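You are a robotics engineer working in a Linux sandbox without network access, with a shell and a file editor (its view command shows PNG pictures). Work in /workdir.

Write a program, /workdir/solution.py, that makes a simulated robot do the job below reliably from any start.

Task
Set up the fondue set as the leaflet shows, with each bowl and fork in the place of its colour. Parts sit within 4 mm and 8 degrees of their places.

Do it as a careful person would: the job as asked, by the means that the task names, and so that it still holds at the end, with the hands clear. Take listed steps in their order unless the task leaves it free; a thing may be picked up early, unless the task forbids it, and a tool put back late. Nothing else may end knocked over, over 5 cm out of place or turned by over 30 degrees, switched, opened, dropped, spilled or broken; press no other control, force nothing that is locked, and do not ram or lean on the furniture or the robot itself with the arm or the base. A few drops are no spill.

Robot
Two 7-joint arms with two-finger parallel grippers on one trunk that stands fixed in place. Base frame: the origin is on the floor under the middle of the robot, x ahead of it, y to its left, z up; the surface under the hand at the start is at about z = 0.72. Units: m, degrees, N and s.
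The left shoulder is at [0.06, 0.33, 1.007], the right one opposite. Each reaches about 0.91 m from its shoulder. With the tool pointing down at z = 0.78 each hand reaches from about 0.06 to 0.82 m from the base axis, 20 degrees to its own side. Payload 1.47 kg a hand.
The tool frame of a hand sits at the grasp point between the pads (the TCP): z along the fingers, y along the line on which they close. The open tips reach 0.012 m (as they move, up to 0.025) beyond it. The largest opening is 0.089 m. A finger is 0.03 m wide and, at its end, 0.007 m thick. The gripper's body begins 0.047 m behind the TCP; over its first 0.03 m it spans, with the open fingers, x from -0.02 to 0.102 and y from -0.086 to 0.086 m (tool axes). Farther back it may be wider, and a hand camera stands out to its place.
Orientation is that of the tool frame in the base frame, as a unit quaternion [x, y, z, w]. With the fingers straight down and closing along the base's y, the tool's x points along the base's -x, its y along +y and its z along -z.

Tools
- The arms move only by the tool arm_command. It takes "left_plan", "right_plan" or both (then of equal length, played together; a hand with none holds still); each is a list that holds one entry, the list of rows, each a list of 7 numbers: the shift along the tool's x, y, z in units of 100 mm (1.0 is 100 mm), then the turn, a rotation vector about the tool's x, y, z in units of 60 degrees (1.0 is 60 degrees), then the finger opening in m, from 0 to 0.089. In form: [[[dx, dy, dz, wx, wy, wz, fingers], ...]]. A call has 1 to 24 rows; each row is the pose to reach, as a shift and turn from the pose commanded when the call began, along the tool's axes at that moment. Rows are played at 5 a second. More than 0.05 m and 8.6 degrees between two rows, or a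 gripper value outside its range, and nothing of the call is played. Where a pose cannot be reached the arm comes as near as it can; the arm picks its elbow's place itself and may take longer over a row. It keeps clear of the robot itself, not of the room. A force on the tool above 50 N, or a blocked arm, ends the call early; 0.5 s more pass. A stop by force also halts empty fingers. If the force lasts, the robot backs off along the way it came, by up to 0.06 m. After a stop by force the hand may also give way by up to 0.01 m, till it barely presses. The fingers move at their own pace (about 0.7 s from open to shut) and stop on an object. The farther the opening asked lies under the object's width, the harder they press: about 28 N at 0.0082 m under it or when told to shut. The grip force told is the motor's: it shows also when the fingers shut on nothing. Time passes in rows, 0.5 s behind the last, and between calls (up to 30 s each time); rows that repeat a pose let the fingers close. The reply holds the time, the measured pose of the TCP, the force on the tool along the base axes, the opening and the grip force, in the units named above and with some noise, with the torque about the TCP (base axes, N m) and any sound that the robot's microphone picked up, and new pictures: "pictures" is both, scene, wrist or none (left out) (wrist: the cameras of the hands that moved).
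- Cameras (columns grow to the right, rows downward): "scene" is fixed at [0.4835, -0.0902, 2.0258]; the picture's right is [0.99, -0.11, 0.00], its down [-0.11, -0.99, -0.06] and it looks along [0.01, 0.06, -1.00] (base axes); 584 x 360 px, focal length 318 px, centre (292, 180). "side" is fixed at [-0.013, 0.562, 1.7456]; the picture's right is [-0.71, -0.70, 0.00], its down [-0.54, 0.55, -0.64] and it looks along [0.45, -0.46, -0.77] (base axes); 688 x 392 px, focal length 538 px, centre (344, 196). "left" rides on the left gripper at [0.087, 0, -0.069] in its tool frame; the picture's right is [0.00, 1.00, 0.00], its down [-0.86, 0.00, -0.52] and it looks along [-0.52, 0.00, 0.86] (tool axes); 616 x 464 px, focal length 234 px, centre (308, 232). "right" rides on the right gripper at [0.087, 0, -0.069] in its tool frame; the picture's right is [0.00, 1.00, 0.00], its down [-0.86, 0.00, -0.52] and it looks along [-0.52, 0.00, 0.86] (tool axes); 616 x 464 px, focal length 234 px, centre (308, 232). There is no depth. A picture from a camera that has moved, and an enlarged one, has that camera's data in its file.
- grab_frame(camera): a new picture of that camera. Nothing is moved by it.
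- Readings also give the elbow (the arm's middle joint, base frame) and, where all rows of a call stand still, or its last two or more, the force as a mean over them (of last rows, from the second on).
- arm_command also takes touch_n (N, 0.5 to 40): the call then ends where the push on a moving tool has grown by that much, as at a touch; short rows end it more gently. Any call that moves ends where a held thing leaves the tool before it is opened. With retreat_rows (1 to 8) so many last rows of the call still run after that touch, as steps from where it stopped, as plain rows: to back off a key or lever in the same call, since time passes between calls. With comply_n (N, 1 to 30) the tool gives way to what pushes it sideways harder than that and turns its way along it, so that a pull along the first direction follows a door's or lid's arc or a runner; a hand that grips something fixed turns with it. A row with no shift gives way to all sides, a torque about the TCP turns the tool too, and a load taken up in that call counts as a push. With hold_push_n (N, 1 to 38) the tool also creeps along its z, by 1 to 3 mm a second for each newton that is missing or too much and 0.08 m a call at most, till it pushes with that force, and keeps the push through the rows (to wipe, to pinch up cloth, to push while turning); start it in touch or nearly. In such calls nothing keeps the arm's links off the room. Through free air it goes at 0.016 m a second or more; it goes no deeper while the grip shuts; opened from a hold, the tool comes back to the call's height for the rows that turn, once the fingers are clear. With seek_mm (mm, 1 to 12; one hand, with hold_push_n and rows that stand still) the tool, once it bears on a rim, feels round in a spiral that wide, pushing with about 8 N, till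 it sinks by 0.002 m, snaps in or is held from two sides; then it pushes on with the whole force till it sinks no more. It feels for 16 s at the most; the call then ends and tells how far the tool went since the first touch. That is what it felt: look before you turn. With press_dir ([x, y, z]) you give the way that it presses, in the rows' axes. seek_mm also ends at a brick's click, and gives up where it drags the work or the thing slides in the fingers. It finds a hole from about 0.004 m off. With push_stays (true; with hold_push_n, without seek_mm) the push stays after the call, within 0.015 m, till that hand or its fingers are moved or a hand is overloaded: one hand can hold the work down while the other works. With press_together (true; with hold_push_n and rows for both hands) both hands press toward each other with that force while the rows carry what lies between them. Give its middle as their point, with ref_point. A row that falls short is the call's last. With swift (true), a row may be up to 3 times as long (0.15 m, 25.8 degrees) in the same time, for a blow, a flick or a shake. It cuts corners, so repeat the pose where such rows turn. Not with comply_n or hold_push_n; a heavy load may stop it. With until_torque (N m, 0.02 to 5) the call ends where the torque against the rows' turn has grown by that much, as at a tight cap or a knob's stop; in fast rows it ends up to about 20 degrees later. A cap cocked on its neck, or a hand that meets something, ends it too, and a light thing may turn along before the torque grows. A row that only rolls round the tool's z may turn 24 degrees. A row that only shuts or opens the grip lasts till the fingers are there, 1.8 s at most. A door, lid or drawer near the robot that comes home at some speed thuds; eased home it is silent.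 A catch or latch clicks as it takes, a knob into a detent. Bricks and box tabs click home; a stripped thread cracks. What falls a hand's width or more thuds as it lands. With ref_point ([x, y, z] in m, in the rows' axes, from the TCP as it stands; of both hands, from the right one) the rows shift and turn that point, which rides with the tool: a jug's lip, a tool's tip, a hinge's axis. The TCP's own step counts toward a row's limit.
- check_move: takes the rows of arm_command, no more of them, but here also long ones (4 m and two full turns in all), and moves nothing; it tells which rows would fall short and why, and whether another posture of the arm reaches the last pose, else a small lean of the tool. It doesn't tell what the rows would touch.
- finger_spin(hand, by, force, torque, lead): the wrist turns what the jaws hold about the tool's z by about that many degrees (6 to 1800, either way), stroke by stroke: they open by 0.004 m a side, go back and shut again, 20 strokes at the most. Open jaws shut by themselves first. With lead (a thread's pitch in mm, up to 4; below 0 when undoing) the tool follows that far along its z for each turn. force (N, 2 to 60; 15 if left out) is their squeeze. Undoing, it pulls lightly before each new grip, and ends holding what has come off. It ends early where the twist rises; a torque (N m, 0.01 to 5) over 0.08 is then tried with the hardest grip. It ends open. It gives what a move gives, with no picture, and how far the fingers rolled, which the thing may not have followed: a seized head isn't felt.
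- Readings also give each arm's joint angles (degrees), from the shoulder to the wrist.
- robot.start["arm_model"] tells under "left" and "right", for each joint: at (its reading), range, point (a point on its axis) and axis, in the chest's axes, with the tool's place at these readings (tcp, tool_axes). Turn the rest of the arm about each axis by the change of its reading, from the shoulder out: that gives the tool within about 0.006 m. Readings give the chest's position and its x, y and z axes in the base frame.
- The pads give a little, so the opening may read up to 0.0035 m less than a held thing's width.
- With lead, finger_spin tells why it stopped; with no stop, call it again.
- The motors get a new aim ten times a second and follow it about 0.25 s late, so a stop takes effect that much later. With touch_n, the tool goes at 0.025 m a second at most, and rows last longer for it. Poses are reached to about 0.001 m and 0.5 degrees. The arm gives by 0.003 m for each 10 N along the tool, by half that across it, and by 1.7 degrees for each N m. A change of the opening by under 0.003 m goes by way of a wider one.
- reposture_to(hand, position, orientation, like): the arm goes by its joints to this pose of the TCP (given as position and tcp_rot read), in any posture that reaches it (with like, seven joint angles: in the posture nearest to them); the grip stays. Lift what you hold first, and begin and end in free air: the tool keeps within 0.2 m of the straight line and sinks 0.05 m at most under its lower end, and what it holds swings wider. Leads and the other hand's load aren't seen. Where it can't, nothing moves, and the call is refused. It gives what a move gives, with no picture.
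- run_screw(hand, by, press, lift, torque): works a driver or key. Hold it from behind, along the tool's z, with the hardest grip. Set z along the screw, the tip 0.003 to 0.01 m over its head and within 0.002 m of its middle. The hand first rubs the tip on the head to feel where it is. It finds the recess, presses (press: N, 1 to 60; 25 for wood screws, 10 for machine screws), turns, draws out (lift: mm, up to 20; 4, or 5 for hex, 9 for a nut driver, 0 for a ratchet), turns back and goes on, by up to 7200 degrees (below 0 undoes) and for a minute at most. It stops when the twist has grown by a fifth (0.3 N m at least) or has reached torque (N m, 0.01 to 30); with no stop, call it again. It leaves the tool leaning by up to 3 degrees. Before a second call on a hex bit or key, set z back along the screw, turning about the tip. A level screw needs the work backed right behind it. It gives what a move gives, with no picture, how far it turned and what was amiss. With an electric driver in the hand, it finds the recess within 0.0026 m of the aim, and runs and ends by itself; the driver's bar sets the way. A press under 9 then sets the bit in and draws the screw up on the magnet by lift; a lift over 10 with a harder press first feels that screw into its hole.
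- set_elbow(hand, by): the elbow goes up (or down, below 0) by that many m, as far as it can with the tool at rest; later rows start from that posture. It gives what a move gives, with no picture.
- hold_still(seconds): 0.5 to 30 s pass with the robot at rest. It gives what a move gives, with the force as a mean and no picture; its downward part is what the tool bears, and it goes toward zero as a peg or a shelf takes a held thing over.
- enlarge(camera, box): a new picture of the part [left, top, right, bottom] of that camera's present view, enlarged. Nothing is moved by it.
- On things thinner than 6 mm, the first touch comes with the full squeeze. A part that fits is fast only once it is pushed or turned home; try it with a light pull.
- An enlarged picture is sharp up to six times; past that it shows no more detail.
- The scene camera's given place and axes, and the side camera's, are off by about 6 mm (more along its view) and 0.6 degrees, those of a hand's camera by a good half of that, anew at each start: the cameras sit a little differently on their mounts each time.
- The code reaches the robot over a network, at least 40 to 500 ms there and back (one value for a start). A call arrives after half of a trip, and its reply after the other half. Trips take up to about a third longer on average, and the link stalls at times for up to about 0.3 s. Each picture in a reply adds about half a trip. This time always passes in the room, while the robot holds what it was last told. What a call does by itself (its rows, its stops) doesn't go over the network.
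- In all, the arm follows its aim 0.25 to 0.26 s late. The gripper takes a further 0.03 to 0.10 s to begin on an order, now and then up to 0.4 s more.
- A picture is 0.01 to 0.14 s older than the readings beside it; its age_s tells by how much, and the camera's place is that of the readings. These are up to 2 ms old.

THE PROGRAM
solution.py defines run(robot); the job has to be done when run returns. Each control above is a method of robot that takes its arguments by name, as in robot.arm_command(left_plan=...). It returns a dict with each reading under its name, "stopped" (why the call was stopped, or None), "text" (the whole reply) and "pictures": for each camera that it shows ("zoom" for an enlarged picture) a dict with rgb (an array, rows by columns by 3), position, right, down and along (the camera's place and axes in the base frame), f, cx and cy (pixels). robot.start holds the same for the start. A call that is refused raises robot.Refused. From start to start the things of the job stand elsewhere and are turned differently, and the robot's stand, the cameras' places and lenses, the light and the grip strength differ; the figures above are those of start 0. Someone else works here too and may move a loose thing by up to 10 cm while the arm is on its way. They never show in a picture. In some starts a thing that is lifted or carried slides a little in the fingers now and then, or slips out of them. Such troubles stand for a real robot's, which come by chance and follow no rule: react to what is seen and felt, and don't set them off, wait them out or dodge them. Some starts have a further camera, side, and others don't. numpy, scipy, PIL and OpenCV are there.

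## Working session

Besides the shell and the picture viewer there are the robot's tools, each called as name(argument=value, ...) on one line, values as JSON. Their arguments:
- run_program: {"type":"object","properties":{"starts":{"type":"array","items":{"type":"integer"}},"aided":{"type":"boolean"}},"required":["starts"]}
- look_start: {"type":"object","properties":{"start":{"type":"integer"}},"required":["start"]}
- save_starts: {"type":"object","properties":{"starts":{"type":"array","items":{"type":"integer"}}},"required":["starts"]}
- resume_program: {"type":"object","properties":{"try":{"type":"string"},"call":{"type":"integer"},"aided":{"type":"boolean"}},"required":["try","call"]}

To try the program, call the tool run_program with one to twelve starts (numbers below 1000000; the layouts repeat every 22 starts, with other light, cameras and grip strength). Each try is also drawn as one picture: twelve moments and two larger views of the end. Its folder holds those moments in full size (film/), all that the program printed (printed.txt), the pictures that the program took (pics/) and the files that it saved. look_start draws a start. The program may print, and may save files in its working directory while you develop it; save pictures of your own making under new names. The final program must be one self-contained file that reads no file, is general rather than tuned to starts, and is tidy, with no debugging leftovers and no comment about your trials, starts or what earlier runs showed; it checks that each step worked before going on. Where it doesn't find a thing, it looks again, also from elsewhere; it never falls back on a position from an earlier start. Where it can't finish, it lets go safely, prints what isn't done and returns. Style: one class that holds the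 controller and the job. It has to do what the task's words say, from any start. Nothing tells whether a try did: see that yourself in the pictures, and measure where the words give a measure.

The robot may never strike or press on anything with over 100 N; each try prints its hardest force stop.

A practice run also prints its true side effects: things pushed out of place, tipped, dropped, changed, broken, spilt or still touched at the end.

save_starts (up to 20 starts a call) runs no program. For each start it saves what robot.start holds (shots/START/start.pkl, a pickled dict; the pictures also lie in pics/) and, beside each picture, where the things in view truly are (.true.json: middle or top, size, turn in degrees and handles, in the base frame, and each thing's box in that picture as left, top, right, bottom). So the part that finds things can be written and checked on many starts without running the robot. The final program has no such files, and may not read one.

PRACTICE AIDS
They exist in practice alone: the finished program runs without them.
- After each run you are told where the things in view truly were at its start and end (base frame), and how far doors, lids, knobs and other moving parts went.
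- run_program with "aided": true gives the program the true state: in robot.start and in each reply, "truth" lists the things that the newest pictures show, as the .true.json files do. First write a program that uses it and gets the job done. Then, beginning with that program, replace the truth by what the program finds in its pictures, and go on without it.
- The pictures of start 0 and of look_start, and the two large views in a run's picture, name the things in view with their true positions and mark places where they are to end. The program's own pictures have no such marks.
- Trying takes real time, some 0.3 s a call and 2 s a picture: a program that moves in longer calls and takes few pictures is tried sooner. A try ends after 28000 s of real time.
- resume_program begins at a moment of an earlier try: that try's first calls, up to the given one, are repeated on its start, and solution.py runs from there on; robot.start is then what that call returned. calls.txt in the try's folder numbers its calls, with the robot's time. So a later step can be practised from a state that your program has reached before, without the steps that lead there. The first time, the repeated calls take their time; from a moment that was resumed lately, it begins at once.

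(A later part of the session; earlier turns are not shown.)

View /workdir/runs/020_start111/film.png

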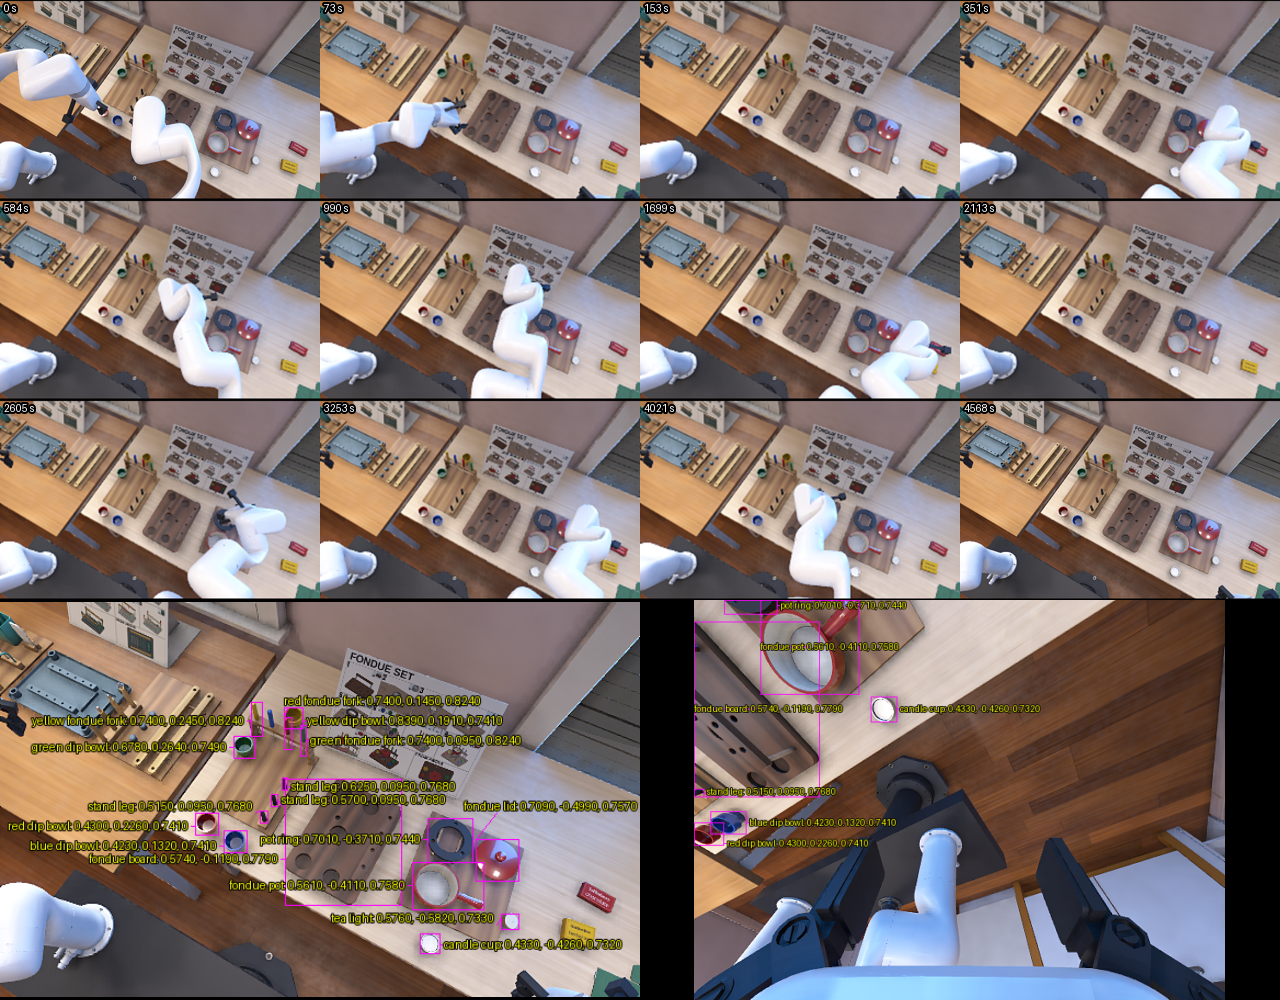

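```bash
cd /workdir; cat src/d_sight.py
```

```text
# ---------------------------------------------------------------- seeing

# Hue range (degrees) and least saturation of each colour.
COLOURS = {'red': (-25, 10, 0.38), 'yellow': (30, 65, 0.45), 'green': (75, 175, 0.2), 'blue': (200, 250, 0.33)}
# How far a fit may shift (m) and turn (radians) a thing from where it was expected, about the base axes.
FLAT = np.array([0.03, 0.03, 1e-5, 1e-5, 1e-5, 0.2])
PROPPED = np.array([0.03, 0.03, 0.008, 0.02, 0.02, 0.2])
SHIFTED = np.array([0.001, 0.001, 1e-5, 1e-5, 1e-5, 1e-5])
RESTING = np.array([0.03, 0.03, 0.0002, 0.002, 0.002, 0.3])
LEVEL = np.array([0.03, 0.03, 0.004, 0.003, 0.003, 0.3])
LOOSE = np.array([0.03, 0.03, 0.004, 0.12, 0.12, 0.3])
SEATED = np.array([0.002, 0.002, 0.004, 0.004, 0.004, 0.01])
SPUN = np.array([1e-5, 1e-5, 1e-5, 1e-5, 1e-5, 0.3])
FALLEN = np.array([0.03, 0.03, 0.03, 0.25, 0.25, 0.25])
# The same for a camera on its mount.
MOUNT_PLAY = np.array([0.004, 0.004, 0.008, 0.007, 0.007, 0.007])


def make_view(picture, hand, body):
    """A picture prepared for fitting. The body is the hand that took it, as a thing that hides others."""
    rgb = np.float32(picture['rgb'])
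    smooth = cv2.GaussianBlur(rgb, (0, 0), 1.0)
    hue, saturation, value = cv2.split(cv2.cvtColor(smooth, cv2.COLOR_RGB2HSV))
    paints = {name: ((hue - low) % 360 < high - low) & (saturation > least)
              for name, (low, high, least) in COLOURS.items()}
    paints['grey'] = (saturation < 0.22) | (np.abs(hue - 230) < 45) & (saturation < 0.5)
    paints['black'] = value < 0.45 * np.percentile(value[::4, ::4], 90)
    camera = camera_pose(picture)
    return Record(hand=hand, body=body, given=camera, camera=camera, f=picture['f'], size=np.array(rgb.shape[1::-1]),
                  centre=np.array([picture['cx'], picture['cy']]) - 0.5, paints=paints,
                  slopes=[cv2.Sobel(smooth, -1, across, 1 - across, scale=1 / 8) for across in (1, 0)],
                  light=cv2.blur(rgb.mean(axis=2), (7, 7)) + 25)


def camera_pose(picture):
    result = shifted(np.eye(4), picture['position'])
    result[:3, :3] = Rotation.from_matrix(np.transpose([picture[key] for key in ('right', 'down', 'along')])).as_matrix()
    return result


def project(view, points):
    local = unapply(view.camera, points)
    return local[..., :2] / np.maximum(local[..., 2:], 0.01) * view.f + view.centre


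def within(view, pixels, border=3):
    return ((pixels > border) & (pixels < view.size - 1 - border)).all(axis=-1)


def sample(image, pixels, method=cv2.INTER_LINEAR):
    return cv2.remap(image, np.float32(pixels), None, method, borderMode=cv2.BORDER_REPLICATE)


def unhidden(points, eye, thing, others):
    """Which points of a thing are hidden from the eye neither by itself nor by the others."""
    shown = np.ones(len(points), bool)
    middle = middle_of(thing)
    for other in [thing, *(other for other in others if other is not thing)]:
        for solid in other.shape.solids:
            place = other.pose @ solid.place
            along = np.clip((place[:3, 3] - middle) @ unit(eye - middle), 0, length(eye - middle))
            if length(middle + along * unit(eye - middle) - place[:3, 3]) < solid.reach + thing.shape.reach:
                shown[shown] = ~hides(solid, unapply(place, points[shown]), unapply(place, eye),
                                      -1.2 * MM if other is thing else 1.5 * MM)
    return shown


def outline(thing, eye, spacing, others=()):
    """The points of a thing's edges that show from the eye, with their tangents."""
    pieces = [(thing.pose, circle(hole[3], hole[:3], spacing / 2)) for hole in thing.shape.holes]
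    pieces += [(thing.pose, line(*ends, spacing)) for ends in thing.shape.lines]
    for solid in thing.shape.drawn:
        place = thing.pose @ solid.place
        pieces += [(place, piece) for piece in edges_of(solid, unapply(place, eye), spacing)]
    points = np.vstack([apply(place, piece[0]) for place, piece in pieces])
    tangents = np.vstack([piece[1] @ place[:3, :3].T for place, piece in pieces])
    shown = unhidden(points, eye, thing, others)
    return points[shown], tangents[shown]


def surface(thing, eye, others=()):
    """Some points of a thing's coloured surface that show from the eye."""
    points = apply(thing.pose, thing.shape.coat)
    return points[unhidden(points, eye, thing, others)]


def shares_of(points, eye, spacing):
    """How much each point of an outline counts: the less, the more of them crowd together as seen from the eye."""
    rays = np.float32(unit(points - eye) * length(points - eye).mean() / spacing)
    return 2.5 / np.exp(-0.5 * cdist(rays, rays, 'sqeuclidean')).sum(axis=1)


def normals_of(view, points, tangents):
    return unit(project(view, points + 0.1 * MM * tangents) - project(view, points))[:, ::-1] * [1, -1]


def edge_matches(view, thing, others, reach):
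    """For each point of a thing's outline: the picture's edges across it, and how it moves with the thing."""
    eye = view.camera[:3, 3]
    grain = length(middle_of(thing) - eye) / view.f
    spacing = max(2 * grain, thing.shape.reach / 35)
    points, tangents = outline(thing, eye, spacing, [view.body, *others])
    shown = within(view, project(view, points))
    if shown.sum() < 12:
        return None
    points, tangents = points[shown], tangents[shown]
    pixels, normals = project(view, points), normals_of(view, points, tangents)
    steps = np.arange(-int(reach / grain) - 3, int(reach / grain) + 4)
    probes = pixels[:, None] + steps[:, None] * normals[:, None]
    across, down = (sample(slope, probes) for slope in view.slopes)
    cosine, sine = normals.T[:, :, None, None]
    right_way, wrong_way = length(across * cosine + down * sine), length(across * sine - down * cosine)
    before, here, after = right_way[:, :-2], right_way[:, 1:-1], right_way[:, 2:]
    contrast = (np.maximum(right_way - 1.5 * wrong_way, 0) / sample(view.light, probes))[:, 1:-1] ** 2
    local = unapply(view.camera, points)
    sideways = np.c_[normals, -np.einsum('ij,ij->i', normals, local[:, :2]) / local[:, 2]]
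    size = local[:, 2:] / view.f
    return Record(points=points, normals=sideways @ view.camera[:3, :3].T, grain=size, spacing=spacing,
                  offsets=(steps[1:-1] + (before - after) / np.minimum(2 * (before - 2 * here + after), -1e-6)) * size,
                  strengths=((here >= before) & (here > after)) * contrast / (contrast + 0.035 ** 2))


def levers(match, frame):
    """How far a shift and turn about the frame's axes moves each point across its edge."""
    normals = match.normals @ frame[:3, :3]
    return np.c_[normals, np.cross(unapply(frame, match.points), normals)]


def fit(thing, views, others, play, reach=0.008, frame=None, first_change=np.zeros(6), mounts=None):
    """Moves a thing onto its edges in the views, within its play about the frame's axes.

    Given the corrections of the hands' camera mounts, it improves them too."""
    frame = pose(middle_of(thing)) if frame is None else frame
    start = between(frame, thing.pose)
    stiffness = 1 / np.r_[play, np.tile(MOUNT_PLAY if mounts else 1e-6 * MOUNT_PLAY, 2)] ** 2
    total = np.r_[first_change, np.zeros(12)]
    thing.pose = frame @ nudge(first_change) @ start
    first_mounts = dict(mounts or {})
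    for width in (reach, reach / 2.5, 1.2 * MM):
        matches = {index: match for index, view in enumerate(views) if (match := edge_matches(view, thing, others, width))}
        for index, match in matches.items():
            match.levers = np.zeros((len(match.points), 18))
            match.levers[:, :6] = levers(match, shifted(frame, frame[:3, :3] @ total[:3]))
            first = 6 + 6 * HANDS.index(views[index].hand)
            match.levers[:, first:first + 6] = -levers(match, views[index].camera)
        change = np.zeros(18)
        for spread in np.geomspace(width / 2, width / 6, 6):
            normal, pull = np.diag(stiffness), -stiffness * total
            for index, match in matches.items():
                misses = match.offsets - (match.levers @ change)[:, None]
                likely = match.strengths * np.exp(-0.5 * (misses / np.maximum(spread, 0.7 * match.grain)) ** 2)
                weights = likely / (likely.sum(axis=1, keepdims=True) + 0.1) / (0.4 * MM + 1.5 * match.grain) ** 2
                normal += match.levers.T @ (match.levers * weights.sum(axis=1, keepdims=True))
                pull += match.levers.T @ (weights * match.offsets).sum(axis=1)
            change = np.linalg.solve(normal, pull)
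        total += change
        thing.pose = frame @ nudge(total[:6]) @ start
        for view in views if mounts else ():
            first = 6 + 6 * HANDS.index(view.hand)
            mounts[view.hand] = first_mounts[view.hand] @ nudge(total[first:first + 6])
            view.camera = view.given @ mounts[view.hand]


def paint_share(thing, views, others):
    """How well the views show the thing's colour where it is thought to be, from 0 to 1."""
    if not thing.colour:
        return 1.0
    hits = []
    for view in views:
        pixels = project(view, surface(thing, view.camera[:3, 3], [view.body, *others]))
        columns, rows = np.round(pixels[within(view, pixels)]).astype(int).T
        hits += list(view.paints[thing.colour][rows, columns])
    return min(1.0, np.mean(hits) / thing.shape.painted) if hits else 0.0


def edge_maps(view, tolerance, faint=0.05):
    """For eight directions, how strong an edge of that direction lies within the tolerance of each pixel."""
    across, down = view.slopes
    kernel = cv2.getStructuringElement(cv2.MORPH_ELLIPSE, (2 * tolerance + 1,) * 2)
    slopes = [length(across * np.float32(np.cos(turn)) + down * np.float32(np.sin(turn))) for turn in np.arange(8) * np.pi / 8]
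    contrasts = [(np.maximum(slopes[index] - 2 * slopes[index - 4], 0) / view.light) ** 2 for index in range(8)]
    return np.array([cv2.dilate(contrast / (contrast + faint ** 2), kernel) for contrast in contrasts])


def cover_of(view, things):
    """The pixels of a view that the things take up."""
    covered = np.zeros(view.light.shape, np.uint8)
    for thing, solid in ((thing, solid) for thing in things for solid in thing.shape.solids):
        pixels = np.clip(project(view, apply(thing.pose, skin_of(solid, 0.05))), -5000, 5000)
        cv2.fillConvexPoly(covered, cv2.convexHull(pixels.astype(np.int32)), 1)
    return cv2.dilate(covered, np.ones((7, 7), np.uint8)) > 0


def unexplained(view, things):
    """A copy of a view without the edges of the things."""
    eye, kept = view.camera[:3, 3], np.ones(view.light.shape, np.float32)
    for thing in things:
        if within(view, project(view, skin_at(thing))).any():
            grain = length(middle_of(thing) - eye) / view.f
            for pixel in np.clip(project(view, outline(thing, eye, 2 * grain, things)[0]), -99, 9999):
                cv2.circle(kept, np.round(pixel).astype(int).tolist(), int(2.5 + MM / grain), 0.15, -1)
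    return Record(**{**vars(view), 'slopes': [slope * kept[..., None] for slope in view.slopes]})


def likely_poses(thing, view, others, stances, centre, radius):
    """The poses that explain a view best, of stances shifted to all points within the radius of the centre."""
    eye, step = view.camera[:3, 3], max(2.5 * MM, thing.shape.thickness / (40 if len(thing.shape.lines) else 20))
    scale, spacing = view.f / length(centre - eye), max(step, thing.shape.reach / 12)
    taken = cover_of(view, [other for other in others if thing.kind not in KINDS or other.kind == 'leaflet'])
    maps = edge_maps(view, int(np.ceil(0.5 * step * scale))) * np.where(taken, np.float32(0.3), np.float32(1))
    paint = np.float32(view.paints[thing.colour] if thing.colour else np.ones_like(view.light))
    promising = cv2.blur(paint, (int(max(0.03, 1.3 * thing.shape.thickness) * scale),) * 2) > 0.15 * thing.shape.painted
    count = min(15, int(radius / step) + 1)
    ticks, side = np.arange(-count, count + 1) * step, (2 * count + 1) * step
    shifts = np.stack(np.meshgrid(ticks, ticks, [0]), -1).reshape(-1, 3)
    tiles = np.arange(-round(radius / side), round(radius / side) + 1) * side
    coloured = np.array([apply(stance, thing.shape.coat).mean(axis=0) for stance in stances])
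    found = []
    for tile in np.stack(np.meshgrid(tiles + centre[0], tiles + centre[1], [0]), -1).reshape(-1, 3):
        inside = shifts[length((tile + shifts - centre)[:, :2]) <= radius + step]
        for stance, worthwhile in zip(stances, lookup(view, promising[None], 0, tile + coloured, inside).T):
            trial, spots = placed(thing, shifted(stance, tile)), inside[worthwhile]
            if not len(spots) or end_on(trial, view):
                continue
            points, tangents = outline(trial, eye, spacing)
            directions = np.round(heading(normals_of(view, points, tangents)) / 22.5).astype(int) % 8
            shares = shares_of(points, eye, spacing)
            scores = lookup(view, maps, directions, points, spots) @ shares / (shares.sum() + 2)
            if thing.colour:
                painted = lookup(view, paint[None], 0, surface(trial, eye), spots).mean(axis=1)
                scores *= np.minimum(1, painted / thing.shape.painted)
            for _ in range(2):
                best = np.argmax(scores)
                found.append((scores[best], shifted(trial.pose, spots[best])))
                scores[length(spots - spots[best]) < 4 * step] = 0
    return found


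def lookup(view, maps, layers, points, shifts):
    """What the maps hold under the points, for each shift of them."""
    local = np.float32(unapply(view.camera, points)) + np.float32(shifts @ view.camera[:3, :3])[:, None]
    scale = np.float32(view.f) / np.maximum(local[..., 2], np.float32(0.01))
    columns, rows = ((local[..., axis] * scale + np.float32(view.centre[axis] + 0.5)).astype(np.int32) for axis in (0, 1))
    inside = (columns >= 0) & (columns < view.size[0]) & (rows >= 0) & (rows < view.size[1])
    return maps[layers, rows * inside, columns * inside] * inside


def support(thing, views, others):
    """How much of a thing's outline lies on edges in the views, and how much of it shows."""
    sums = np.zeros(2)
    for view in views:
        if match := edge_matches(view, thing, others, 1.2 * MM):
            on_edge = (match.strengths * (np.abs(match.offsets) < 0.4 * MM + match.grain)).max(axis=1)
            shares = shares_of(match.points, view.camera[:3, 3], match.spacing)
            sums += shares @ on_edge, shares.sum()
    return sums


def wick_evidence(thing, views, others):
    """How strongly the views speak for a tea light's wick being where it is thought to be, or against it."""
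    evidence = 0.0
    for view in views if thing.kind == 'tea light' else ():
        points = apply(thing.pose, WICK)
        pixels = project(view, points)
        if within(view, pixels).all() and unhidden(points, view.camera[:3, 3], thing, [view.body, *others]).all():
            slopes = np.hypot(*(length(sample(slope, pixels[None])) for slope in view.slopes))
            evidence += 40 * np.clip((slopes / sample(view.light, pixels[None])).max() / 0.04 - 1, -1, 1)
    return evidence


def end_on(thing, view):
    return thing.shape.slender and angle(view.camera[:3, 3] - middle_of(thing), thing.pose[:3, 2]) < 14


def showing(thing, views):
    """The views that show enough of a thing, and a slender one from its side."""
    return [view for view in views if not end_on(thing, view)
            and within(view, project(view, skin_at(thing))).mean() > 0.5 - thing.shape.reach]


def changes(rises=(0,), about_x=(0,), about_y=(0,)):
    """All ways to combine rises with turns (degrees) about x or about y, as shifts and rotation vectors."""
    turns = {(turn, 0) for turn in about_x} | {(0, turn) for turn in about_y}
    return [np.r_[0, 0, rise, np.radians(turn), 0] for rise in rises for turn in sorted(turns)]


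LEANING = changes(about_x=(0, -10, 10), about_y=(-10, 10))
# A held part is fast, has slid, or has also turned between the pads: the play, starts and reach of each fit.
SLIPS = [(np.array([0.0012, 0.0007, 0.0015, 0.01, 0.008, 0.02]), changes(), 0.004),
         (np.array([0.0012, 0.0007, 0.006, 0.01, 0.008, 0.02]), changes((0.005, -0.004, -0.009, -0.016)), 0.006),
         (np.array([0.003, 0.0007, 0.006, 0.02, 0.1, 0.03]),
          changes((0, -0.009), about_y=(0, -10, 10, -22, 22, -38, 38)), 0.008)]


def surest(findings):
    return max(findings, key=lambda found: found.sure)


def fittest(findings):
    return max(findings, key=lambda found: found.evidence)


def plainest(*findings):
    """The first of the findings, unless a later and less likely one explains the views clearly better."""
    return findings[np.argmax([(found.evidence - 2 * rank) / (1 + 0.1 * rank) for rank, found in enumerate(findings)])]


def refine(thing, views, others, play, starts=changes(), reach=0.008, frame=None):
    """A copy of a thing fitted to the views from each of the starts, as it fits best.

    It is sure by the share of its outline that lies on edges, and its evidence is the amount of that outline."""
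    frame = pose(middle_of(thing)) if frame is None else frame
    findings = [placed(thing, thing.pose) for _ in starts]
    for found, start in zip(findings, starts):
        fit(found, views, others, play, reach, frame, start)
        change = between(frame, found.pose) @ between(thing.pose, frame)
        surprise = ((np.r_[change[:3, 3], np.radians(turn_of(change))] / play) ** 2).sum()
        belief = paint_share(found, views, others) * np.exp(-0.01 * min(surprise, 15))
        on_edge, shown = support(found, views, others)
        found.sure, found.evidence = belief * on_edge / (shown + 8), belief * on_edge - 0.3 * shown
    return fittest(findings)


def settle(part, views, others):
    """A copy of a part at rest fitted to close views of it. It rests squarely on what is under it unless it clearly leans."""
    if part.base and part.shape.slender:
        return plainest(*(refine(part, views, others, SEATED, changes([rise]), 0.005) for rise in (0, 0.011)))
    tilt, pivot = angle(part.pose[:3, 2], UP), pose(middle_of(part))
    turn = unit(np.cross(part.pose[:3, 2], UP)) * np.radians(wrapped(tilt, 90))
    square = placed(part, pivot @ nudge(np.r_[0, 0, 0, turn]) @ between(pivot, part.pose))
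    gap = 0 if part.base else np.clip(free_room(skin_at(square), others, 0.01), -0.01, 0.01)
    found = plainest(refine(placed(part, shifted(square.pose, -gap * UP)), views, others, RESTING),
                     refine(square, views, others, LEVEL), refine(part, views, others, LOOSE, LEANING))
    return best_spun(best_flipped(found, views, others) if tilt > 30 else found, views, others)


def best_spun(found, views, others):
    """A found part, turned about its axis till its handle or holes fit best."""
    if found.shape.slender or not KINDS[found.kind].period:
        return found
    detail = Record(**{**vars(found), 'shape': off_axis(found.shape)})
    findings = [refine(placed(detail, found.pose @ pose(angles=spin)), views, others, SPUN, reach=0.006, frame=found.pose)
                for spin in range(0, KINDS[found.kind].period, 8)]
    return placed(found, plainest(findings[0], fittest(findings)).pose)


def tines_outline(place, eye):
    """The points of a fork's tines that show as edges from the eye, with their tangents."""
    eye = unapply(place, eye)
    front = np.array([0, np.sign(eye[1]) * 0.7 * MM, 0])
    pieces = [line(start + face * front, end + face * front, 0.3 * MM) for start, end in zip(TINES[:-1], TINES[1:])
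              for face in (1, -1) if face == 1 or np.cross([0, 1, 0], start - end) @ (eye - start) > 0]
    points, tangents = map(np.vstack, zip(*pieces))
    return apply(place, points), tangents @ place[:3, :3].T


def tines_scores(fork, view, spins):
    """How well a fork's tines lie on the edges in a close view, for each of the spins about its axis."""
    eye, maps = view.camera[:3, 3], edge_maps(view, 0, 0.02)
    ticks = np.arange(-3 * MM, 3 * MM, length(fork.pose[:3, 3] - eye) / view.f)
    shifts = np.stack(np.meshgrid(ticks, ticks, [0]), -1).reshape(-1, 3) @ view.camera[:3, :3].T
    scores = []
    for spin in spins:
        points, tangents = tines_outline(fork.pose @ pose(angles=spin), eye)
        directions = np.round(heading(normals_of(view, points, tangents)) / 22.5).astype(int) % 8
        shares = shares_of(points, eye, 0.3 * MM)
        scores.append((lookup(view, maps, directions, points, shifts) @ shares).max() / (shares.sum() + 30))
    return np.array(scores)


def best_flipped(found, views, others):
    """A found part as it is or end for end, whichever fits better."""
    centre = pose(found.shape.middle * UP)
    flipped = placed(found, found.pose @ centre @ pose(axes='y', angles=180) @ np.linalg.inv(centre))
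    findings = [refine(trial, views, others, LOOSE, reach=0.004) for trial in (found, flipped)]
    return max(findings, key=lambda trial: trial.evidence + wick_evidence(trial, views, others))


def locate(thing, views, others, stances, centre, radius):
    """Searches the views for a thing in any of the stances. Gives copies of it where it may be."""
    likely = sorted((entry for view in views for entry in likely_poses(thing, view, others, stances, centre, radius)),
                    key=lambda entry: -entry[0])
    play, starts = (LOOSE, LEANING) if thing.kind in KINDS else (PROPPED if thing.kind == 'leaflet' else FLAT, changes())
    findings, tried = [], []
    for score, place in likely[:150]:
        trial, marks = placed(thing, place), apply(place, thing.shape.skin[::40])
        if len(tried) == 6 or findings and score < 0.7 * surest(findings).sure:
            break
        if not crowded(trial, others) and all(length(marks - old).max() > 0.2 * thing.shape.thickness for old in tried):
            tried.append(marks)
            found = refine(trial, showing(trial, views), others, play, starts, max(0.008, thing.shape.thickness / 12))
            findings += [] if crowded(found, others) else [found]
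    return findings


def crowded(thing, others):
    """Whether a thing would share its room with another."""
    middle = middle_of(thing)
    for other in others:
        slab = other.shape.solids[0]
        if (other.kind in KINDS) == (thing.kind in KINDS):
            if length(middle_of(other) - middle) < 0.3 * (thing.shape.thickness + other.shape.thickness):
                return True
        elif thing.kind in KINDS and distance_to(slab, unapply(other.pose @ slab.place, middle)) < -0.003:
            return True
    return False
```

```bash
cd /workdir; cat src/b_shapes.py
```

```text
# ---------------------------------------------------------------- the set

PLACE_COLOURS = ('red', 'yellow', 'green', 'blue')
LEG_HOLES = [(47 * np.cos(turn), 47 * np.sin(turn)) for turn in np.radians([90, 210, 330])]
BOWL_RECESSES = [(-112, -42), (-112, 42), (112, 42), (112, -42)]
RAIL_HOLES = [(-72, 105), (-24, 105), (24, 105), (72, 105)]
RACK_LEGS = [(-105, -75), (-50, -75), (5, -75)]
RACK_FORKS = [(120, -75), (120, -25), (120, 25), (120, 75)]
SHEET = pose(axes='y', angles=31)
PANELS = ([((0, -201, z), (0, 201, z)) for z in (7, 92, 179, 265)]
          + [((0, y, 92), (0, y, 265)) for y in (-100, 0)] + [((0, y, 7), (0, y, 265)) for y in (-201, 100, 201)]
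          + [((0, y, 20), (0, y, 76)) for y in (-84, -168)] * 3 + [((0, -86, z), (0, -166, z)) for z in (18, 77)] * 3)
TINES = np.array([(2, 0, 24), (3.4, 0, 19.5), (2.7, 0, 0), (1.9, 0, 0), (1.15, 0, 18)]) * MM
TINES = np.vstack([TINES, TINES[::-1] * [-1, 1, 1]])
WICK = np.array(list(itertools.product(np.linspace(-3, 3, 13), np.linspace(-3, 3, 13), [17]))) * MM


def bores(centres, height, radius):
    """The rims of chamfered holes."""
    return [(*centre, height - 1 + chamfer, radius + chamfer) for centre in centres for chamfer in (0, 1)]


SHAPES = {
    'board': shape(block((-150, -85, 0), (150, 125, 24), 20), block((-110, 93, 104), (110, 117, 118), 5),
                   *(rod(5, 80, pose((x * MM, 0.105, 0.024))) for x in (-100, 100)),
                   holes=bores([(0, 0)], 24, 23) + bores(LEG_HOLES, 24, 6.3) + bores(BOWL_RECESSES, 24, 21)
                   + bores(RAIL_HOLES, 118, 4.6)),
    'rack': shape(block((-135, -110, 0), (145, 110, 8)), block((-125, -89, 8), (25, -61, 26), 3),
                  block((108, -99, 99), (132, 99, 112), 2),
                  *(block((108, side * 91, 8), (132, side * 99, 99)) for side in (-1, 1))),
    'tray': shape(block((-140, -130, 0), (140, 130, 8)),
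                  *(block((16, y - 3, 8), (127, y + 3, 20)) for y in (89.5, 34)),
                  *(block((31, y - 3, 8), (112, y + 3, 16)) for y in (-36, -96))),
    'leaflet': shape(block((0, -210, -3), (1, 210, 297), place=SHEET), lines=apply(SHEET, np.array(PANELS))),
    'cup': shape(turned([(0, 0), (21.5, 0), (22.5, 1), (22.5, 24), (20.5, 24), (19.5, 23), (19.5, 16), (0, 16)]),
                 holes=bores([(0, 0)], 24, 19.5)),
    'tea light': shape(turned([(0, 0), (18.3, 0), (19, 0.7), (19, 15.3), (18.3, 16), (0, 16)]),
                       holes=[(0, 0, 16, 18.3)]),
    'leg': shape(turned([(0, 0), (5, 0), (6, 1), (6, 67), (5, 68), (3.8, 68), (3.8, 74.3), (1.8, 76.3), (0, 76.3)]),
                 painted=0.3),
    'ring': shape(turned([(36, 0), (59, 0), (59, 8), (37, 8), (36, 7), (36, 0)]),
                  holes=bores([(0, 0)], 8, 36) + [(*at, 8, 5) for at in LEG_HOLES]),
    'bowl': shape(turned([(0, 0), (19.5, 0), (20.5, 1), (20.5, 12), (27, 20), (28, 42.5), (24.3, 42.5), (24, 23),
                          (17, 14.5), (0, 14.5)]), holes=[(0, 0, 14.5, 17)], painted=0.4),
    'fork': shape(turned([(0, 24), (2, 24), (2, 70), (3, 70), (4.2, 72), (4.2, 86), (6.5, 86), (6.5, 153.5),
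                          (4, 156), (0, 156)]), block((-3.3, -0.7, 0), (3.3, 0.7, 24)), bare=90),
    'pot': shape(turned([(0, 0), (33, 0), (34, 1), (34, 6), (39, 6), (46, 11), (55, 30), (55, 60), (51, 60), (51, 30),
                         (43, 14), (0, 14)]),
                 turned([(0, 55), (8, 55), (8, 95), (9.5, 115), (7, 118), (0, 118)], pose((0, 0, 0.041), 'x', 90)),
                 holes=[(0, 0, 14, 43)], painted=0.08),
    'lid': shape(turned([(0, 0), (49.5, 0), (50.5, 1), (50.5, 8), (56, 8), (56, 12), (35, 17), (8, 19), (8, 23),
                         (13, 27), (13, 39), (10, 42), (0, 42)]), painted=0.4),
}


# The leaflet's steps in order: each part, its colour and its seat. A seat is the thing that carries the part
# and where the part's foot sits in it; the board's y points to its rail.
STEPS = ([('cup', 'grey', 'board', (0, 0, 12)), ('tea light', 'grey', 'cup', (0, 0, 16))]
         + [('leg', 'black', 'board', (*at, 12)) for at in LEG_HOLES] + [('ring', 'grey', 'board', (0, 0, 80))]
         + [('bowl', colour, 'board', (*at, 12)) for colour, at in zip(PLACE_COLOURS, BOWL_RECESSES)][::-1]
         + [('fork', colour, 'board', (*at, 32)) for colour, at in zip(PLACE_COLOURS, RAIL_HOLES)][::-1]
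         + [('pot', 'red', 'ring', (0, 0, 2)), ('lid', 'red', 'pot', (0, 0, 52))])
RACK_SEATS = {'leg': [(*at, 10) for at in RACK_LEGS], 'fork': [(*at, 26) for at in RACK_FORKS]}
FLAT_SPOTS = {'rack': [(x, y, 8) for x in (-70, 0) for y in (0, 55)], 'tray': [(-70, y, 8) for y in (-65, 0, 65)]}


def grip(width, low, high, radius=0, cost=0.0, lying=False):
    """A way to hold a part: across its axis, or on its wall at a radius, with the pads between two heights.

    Some serve only to move a part that lies on its side."""
    return Record(width=width * MM, low=low * MM, high=high * MM, radius=radius * MM, cost=cost, lying=lying)


def kind(depth, period, cover, *grips):
    """A kind of part: how deep it sinks into its seat, after which turn it looks the same (0 if it is round),
    which later part covers it, and its grips."""
    return Record(depth=depth * MM, period=period, cover=cover, grips=grips)


KINDS = {
    'cup': kind(12, 0, 'tea light', grip(45, 13.5, 24)),
    'tea light': kind(8, 0, 'ring', grip(38, 8.5, 16)),
    'leg': kind(12, 0, 'ring', grip(12, 40, 68), grip(12, 22, 55, lying=True), grip(12, -12, 21, lying=True)),
    'ring': kind(8, 120, 'pot', grip(25, -1, 8, 46.5)),
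    'bowl': kind(12, 0, None, grip(55.5, 23, 42), grip(9, 28, 42, 22.3, cost=1.5)),
    'fork': kind(86, 180, None, grip(13, 120, 154), grip(13, 80, 113, lying=True), grip(4, 34, 67, cost=3, lying=True)),
    'pot': kind(6, 360, 'lid', grip(6, 36, 60, 51.7)),
    'lid': kind(8, 0, None, grip(26, 23, 39)),
}
```

```bash
cd /workdir; cat dev/sv4.py; echo ------; cat dev/lib.py; echo -----; cat dev/trace.py; cat dev/two.sh
```

```text
# offline survey, furniture only
src=open('/workdir/dev/cs.py').read(); exec(src[:src.index("if __name__=='__main__':\n  for name")])
for name in sys.argv[2:]:
    V,s=survey_views(name); W=world(s%22); J=FondueSetter(W.robot); out=[]
    views=V[:7] if name[:3]!='010' else [v for v in V if v.name in ('r_near','r_far','r_leaf','r_mid','l_near','l_far')]
    for t in map(J.thing,('board','leaflet','rack','tray')):
        w=W.thing(t.name); t0=time.process_time()
        if t.kind=='tray':
            for p in J.parts: p.pose=[q for q in W.parts if q.name==p.name][0].pose
        if t.kind in sys.argv[1]:
            c,r=AREAS.get(t.kind,WHOLE_TABLE) if t.kind!='tray' else (np.r_[W.thing('ring').pose[:2,3],TABLE],0.2)
            F=locate(t,views,J.known(),stances_of(t),np.array(c),r); err=lambda f:length(middle_of(f)-middle_of(w))
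            b=surest(F) if F else None; wrong=max([f.sure for f in F if err(f)>0.05],default=0)
            out.append(f"{t.name} {time.process_time()-t0:.0f}s "+(f"{b.sure:.2f}@{err(b)*1000:.0f} w{wrong:.2f}" if b else 'NONE'))
        t.pose=w.pose
    print(name[:3],s,*out,sep=' | ',flush=True)
------
import pickle,sys,time,json,glob,os
ROOT='/workdir/'; sys.path.insert(0,ROOT+'dev'); from mv import mont,fitpad
for f in ('a_head','b_shapes','c_arm','d_sight','e_plan','f_job'): exec(compile(open(ROOT+f'src/{f}.py').read(),f,'exec'))
def body_of(tool,width):
    solids,skin=fingers(int(round(width/MM)))
    return Record(pose=tool,shape=Record(solids=solids))
def load_views(path):
    out={}
    for p in pickle.load(open(path,'rb')):
        v=make_view(p,p['hand'],body_of(camera_pose(p)@np.linalg.inv(p['mount']),p['width'])); v.rgb=p['rgb']; v.name=p['name']; out[p['name']]=v
    return out
def draw(view,things,scale=2,colour=(0,255,255)):
    im=cv2.resize(np.ascontiguousarray(view.rgb),None,fx=scale,fy=scale,interpolation=cv2.INTER_CUBIC)
    for t in things:
        if t.pose is None: continue
        d=length(t.pose[:3,3]-view.camera[:3,3])/view.f
        P,_=outline(t,view.camera[:3,3],max(4*d,0.002),[view.body]+[o for o in things if o.pose is not None])
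        for u in project(view,P):
            if np.abs(u).max()<3000: cv2.circle(im,tuple(int(x) for x in ((u+0.5)*scale-0.5)*16),16,colour,-1,cv2.LINE_AA,4)
    return im
def truth(s):
    out={}
    for ss in (s,s+22):
      for f in sorted(glob.glob(ROOT+f'shots/{ss}/pics/*.true.json')):
        for t in json.load(open(f))['things']: out[(t['name'],tuple(np.round(t['centre'],2)))]=t
    return list(out.values())
def save(im,path='/tmp/m.png'): cv2.imwrite(path,im[...,::-1])
def rectify(view,frame,xs,ys,scale=3,grid=10):
    """frame plane z=0; x range xs, y range ys (mm); picture right = +x, up = +y"""
    X,Y=np.meshgrid(np.arange(xs[0],xs[1],1/scale),np.arange(ys[1],ys[0],-1/scale))
    im=sample(view.rgb,project(view,apply(frame,np.stack([X,Y,0*X],-1)*MM)),cv2.INTER_CUBIC)
    return im
def gridon(im,xs,ys,scale,grid=10,label=2):
    im=np.ascontiguousarray(im,np.uint8); o=im.copy()
    for x in range(int(np.ceil(xs[0]/grid))*grid,xs[1],grid):
        u=int(round((x-xs[0])*scale)); cv2.line(o,(u,0),(u,im.shape[0]),(0,255,255),1)
        if x%(grid*label)==0: cv2.putText(im,str(x),(u+1,12),0,0.4,(255,255,0),1); cv2.putText(o,str(x),(u+1,12),0,0.4,(255,255,0),1)
    for y in range(int(np.ceil(ys[0]/grid))*grid,ys[1],grid):
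        v=int(round((ys[1]-y)*scale)); cv2.line(o,(0,v),(im.shape[1],v),(0,255,255),1)
        if y%(grid*label)==0: cv2.putText(im,str(y),(1,v-2),0,0.4,(255,255,0),1); cv2.putText(o,str(y),(1,v-2),0,0.4,(255,255,0),1)
    return cv2.addWeighted(im,0.75,o,0.25,0)
def calibrated(s):
    V=load_views(ROOT+f'runs/010_start{s}/views.pkl'); mounts,bp=pickle.load(open(ROOT+f'dev/cal{s}.pkl','rb'))
    for v in V.values(): v.camera=v.given@mounts[v.hand]
    return V,bp
def crop(view,thing,others=(),size=300,over=True,grow=1.5):
    c=project(view,apply(thing.pose,thing.shape.middle)); d=length(apply(thing.pose,thing.shape.middle)-view.camera[:3,3])
    r=grow*thing.shape.reach*view.f/d; k=size/2/r
    M=np.array([[k,0,size/2-k*c[0]],[0,k,size/2-k*c[1]]])
    im=cv2.warpAffine(np.ascontiguousarray(view.rgb),M,(size,size),flags=cv2.INTER_CUBIC)
    if over:
        P,_=outline(thing,view.camera[:3,3],max(7/k*d/view.f,0.0005),[view.body,*others])
        for u in project(view,P): cv2.circle(im,tuple(int(x) for x in (M@np.r_[u,1])*16),12,(0,255,255),-1,cv2.LINE_AA,4)
    return im
def load_run(name):
    d=sorted(glob.glob(ROOT+f'runs/{name}*'),key=len)[0]; T=pickle.load(open(d+'/trace.pkl','rb')); out=[]
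    for meta,f in zip(T['views'],sorted(glob.glob(d+'/pics/*_zoom.png'),key=lambda f:int(os.path.basename(f).split('_')[0]))):
        out.append((meta,f))
    return T,out
def run_view(entry,mounts=None):
    meta,f=entry; p=json.load(open(f[:-4]+'.json')); p['rgb']=np.ascontiguousarray(cv2.imread(f)[...,::-1])


    v=make_view(p,meta['hand'],body_of(meta['tool'],meta['width'])); v.rgb=p['rgb']; v.camera=v.given@(mounts[v.hand] if mounts else meta['mount']); v.meta=meta; v.file=f
    return v
def things_from(snap):
    return [Record(name=n,kind=k,colour=c,shape=SHAPES[k],pose=p,base=None,carrier=None,done=False) for n,k,c,p in snap]
-----


# ======== development trace (not part of the final program)
import pickle, time, traceback
_log = open('log.txt', 'w'); _views = []; _state = Record(truth=[], calls=0, job=None, t0=time.time())
def say(*a): print(f"[{_state.calls} {_state.job.reading.get('time_s', 0):.0f}s]", *a, file=_log, flush=True)
_NAMES = {'cup': 'candle cup', 'tea light': 'tea light', 'ring': 'pot ring', 'pot': 'fondue pot', 'lid': 'fondue lid', 'leg': 'stand leg', 'board': 'fondue board'}
def true_of(t):
    n = _NAMES.get(t.kind, f'{t.colour} dip bowl' if t.kind == 'bowl' else f'{t.colour} fondue fork')
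    c = [x for x in _state.truth if x['name'] == n]
    return min(c, key=lambda x: length(np.array(x['centre']) - apply(t.pose, t.shape.middle))) if c and t.pose is not None else None
def versus(t):
    if t.pose is None: return 'lost'
    x = true_of(t); s = f"{apply(t.pose, t.shape.middle).round(4)} tilt {angle(t.pose[:3, 2], UP):.1f} yaw {heading(t.pose[:3, 0]):.1f}"
    if x: s += f" | err {((apply(t.pose, t.shape.middle) - x['centre']) / MM).round(1)} true tilt {x['tilt']} yaw {x['yaw']}"
    return s
class Proxy:
    def __init__(s, r): s._r = r
    def __getattr__(s, n):
        f = getattr(s._r, n)
        if n in ('start', 'Refused'): return f
        def g(**k):
            _state.calls += 1
            try: r = f(**k)
            except s._r.Refused as e: say('REFUSED', n, e); raise
            if r.get('truth') is not None and r.get('pictures'): _state.truth = r['truth']
            if n == 'arm_command':
                h = 'right' if 'right_plan' in k else 'left'; J = _state.job; T0 = J.tool(h); row = k[h + '_plan'][0][-1]
                want = T0 @ nudge(np.r_[np.array(row[:3]) * 0.1, np.radians(row[3:6]) * 60]); old = J.reading; J.reading = r; T = J.tool(h); J.reading = old
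                q = np.array(r[h + '_joint angles']); nat = arm_posture(J.shoulders[h], T[None]).joints[0]
                say(f"   {h[0]} n{len(k[h + '_plan'][0])} {'T%g' % k['touch_n'] if 'touch_n' in k else ''}{'SEEK' if 'seek_mm' in k else ''} at {coordinates_of(T)[:3].round(4)} {coordinates_of(T)[3:].round(1)} miss {((T[:3, 3] - want[:3, 3]) / MM).round(1)} {length(turn_of(between(T, want))):.1f} w {r[h + '_width'] / MM:.1f} F {r[h + '_ft_force']} el {length(np.array(r[h + '_elbow']) - arm_posture(J.shoulders[h], T[None]).elbow[0]) / MM:.0f}",
                    ('STOP ' + str(r['stopped'])) if r['stopped'] else '', *[f'{a}={b}' for a, b in r.items() if 'sound' in a or 'heard' in a], q.round().tolist() if r['stopped'] and 'touch' not in r['stopped'] else '')
                if not r['stopped'] and 'seek_mm' not in k and length(T[:3, 3] - want[:3, 3]) > 0.008: say('SHORT', r['text'][:300].replace(chr(10), ' '), q.round().tolist())
            elif n == 'set_elbow':
                h = k['hand']; J = _state.job; T0 = J.tool(h); old = J.reading; J.reading = r; T = J.tool(h); J.reading = old; nat = arm_posture(J.shoulders[h], T[None]).elbow[0]
                say('   set_elbow', round(k['by'], 3), r['stopped'], f"el {length(old[h + '_elbow'] - nat) / MM:.0f} -> {length(r[h + '_elbow'] - nat) / MM:.0f} tool moved {length(T[:3, 3] - T0[:3, 3]) / MM:.1f}")
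            elif n != 'enlarge': say('  ', n, r['stopped'])
            return r
        return g
def wrap(name, after=None, before=None):
    f = getattr(FondueSetter, name)
    def g(self, *a, **k):
        if before: before(self, *a, **k)
        r = f(self, *a, **k)
        if after: after(self, r, *a, **k)
        return r
    setattr(FondueSetter, name, g)
def snapshot(J): return [(t.name, t.kind, t.colour, None if t.pose is None else t.pose.copy()) for t in J.things]
def after_view(J, v, hand, *pts):
    v.call = _state.calls
    _views.append(dict(call=_state.calls, hand=hand, mount=J.mounts[hand].copy(), tool=v.body.pose, width=J.reading[hand + '_width'], before=snapshot(J), truth=_state.truth, fits=[], held=J.load.part.name if J.load else None))
wrap('view', after_view)
_accept = FondueSetter.accept
def accept(J, t, found, least=SURE):
    p0 = t.pose; r = _accept(J, t, found, least)
    moved = '' if p0 is None else ((apply(found.pose, t.shape.middle) - apply(p0, t.shape.middle)) / MM).round(1)
    say('accept', t.name, 'OK' if r else 'FAILED', f'{found.sure:.2f} moved {moved}', versus(found))
    if _views: _views[-1]['fits'].append((t.name, found.pose if p0 is None else p0, found.pose, found.sure, [i for i, x in enumerate(J.things) if x is t][0]))
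    return r
FondueSetter.accept = accept
wrap('note_seat', lambda J, r, t: say('seat', t.name, t.base and t.base.name, t.done) if t.base else None)
wrap('spot_standing', lambda J, r, t, *a, **k: None if r else say('spot_standing', t.name, r))
wrap('spot_anyhow', lambda J, r, t, *a, **k: say('spot_anyhow', t.name, r, f'cpu {time.process_time():.0f}'))
wrap('plan', lambda J, m, p, *a, **k: say('PLAN', p.name, m.hand, f"lean {coordinates_of(m.grasp.place)[4]:.0f} width {m.grasp.width / MM:.0f} cost {m.cost:.2f} to {(m.goal.base.name, m.goal.seat, m.goal.spin) if m.goal.base else m.goal.pose[:3, 3].round(3)} cpu {time.process_time():.0f}"))
wrap('set_in', lambda J, r, seated, d: say('set_in', r, f'left {(J.tool(J.load.hand)[2, 3] - seated[2, 3]) / MM:.1f}'))
wrap('survey', lambda J, r: say('mounts', [np.r_[m[:3, 3] / MM, turn_of(m)].round(2) for m in J.mounts.values()], f'cpu {time.process_time():.0f}'))
wrap('measure_spin', lambda J, r, f: say('SPIN', f.name, versus(f)))
wrap('set_up', lambda J, r, p: say('DONE', p.name))
_print = print
def print(*a, **k):
    _print(*a, **k)
    if 'file' not in k: say('PRINT', *a)
def run(robot):
    J = _state.job = FondueSetter(Proxy(robot))
    try: J.work(); verdict(J)
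    except Exception: say(traceback.format_exc()); _print(traceback.format_exc()[-600:])
    finally:
        pickle.dump(dict(views=_views, end=snapshot(J), mounts=J.mounts), open('trace.pkl', 'wb')); say(f'real {time.time() - _state.t0:.0f}s cpu {time.process_time():.0f}s')
def verdict(J):
    _state.calls += 1; T = J.robot._r.grab_frame(camera='scene').get('truth')
    if not T: return
    say('TRUTH', T)
#!/bin/bash
# usage: two.sh script args...  -- runs script 0 args and script 1 args side by side
cd /workdir; export OMP_NUM_THREADS=1 OPENBLAS_NUM_THREADS=1; s=$1; shift
(timeout 570 python $s 0 "$@" > /tmp/a.txt 2>&1 & timeout 570 python $s 1 "$@" > /tmp/b.txt 2>&1; wait); cat /tmp/a.txt /tmp/b.txt
```

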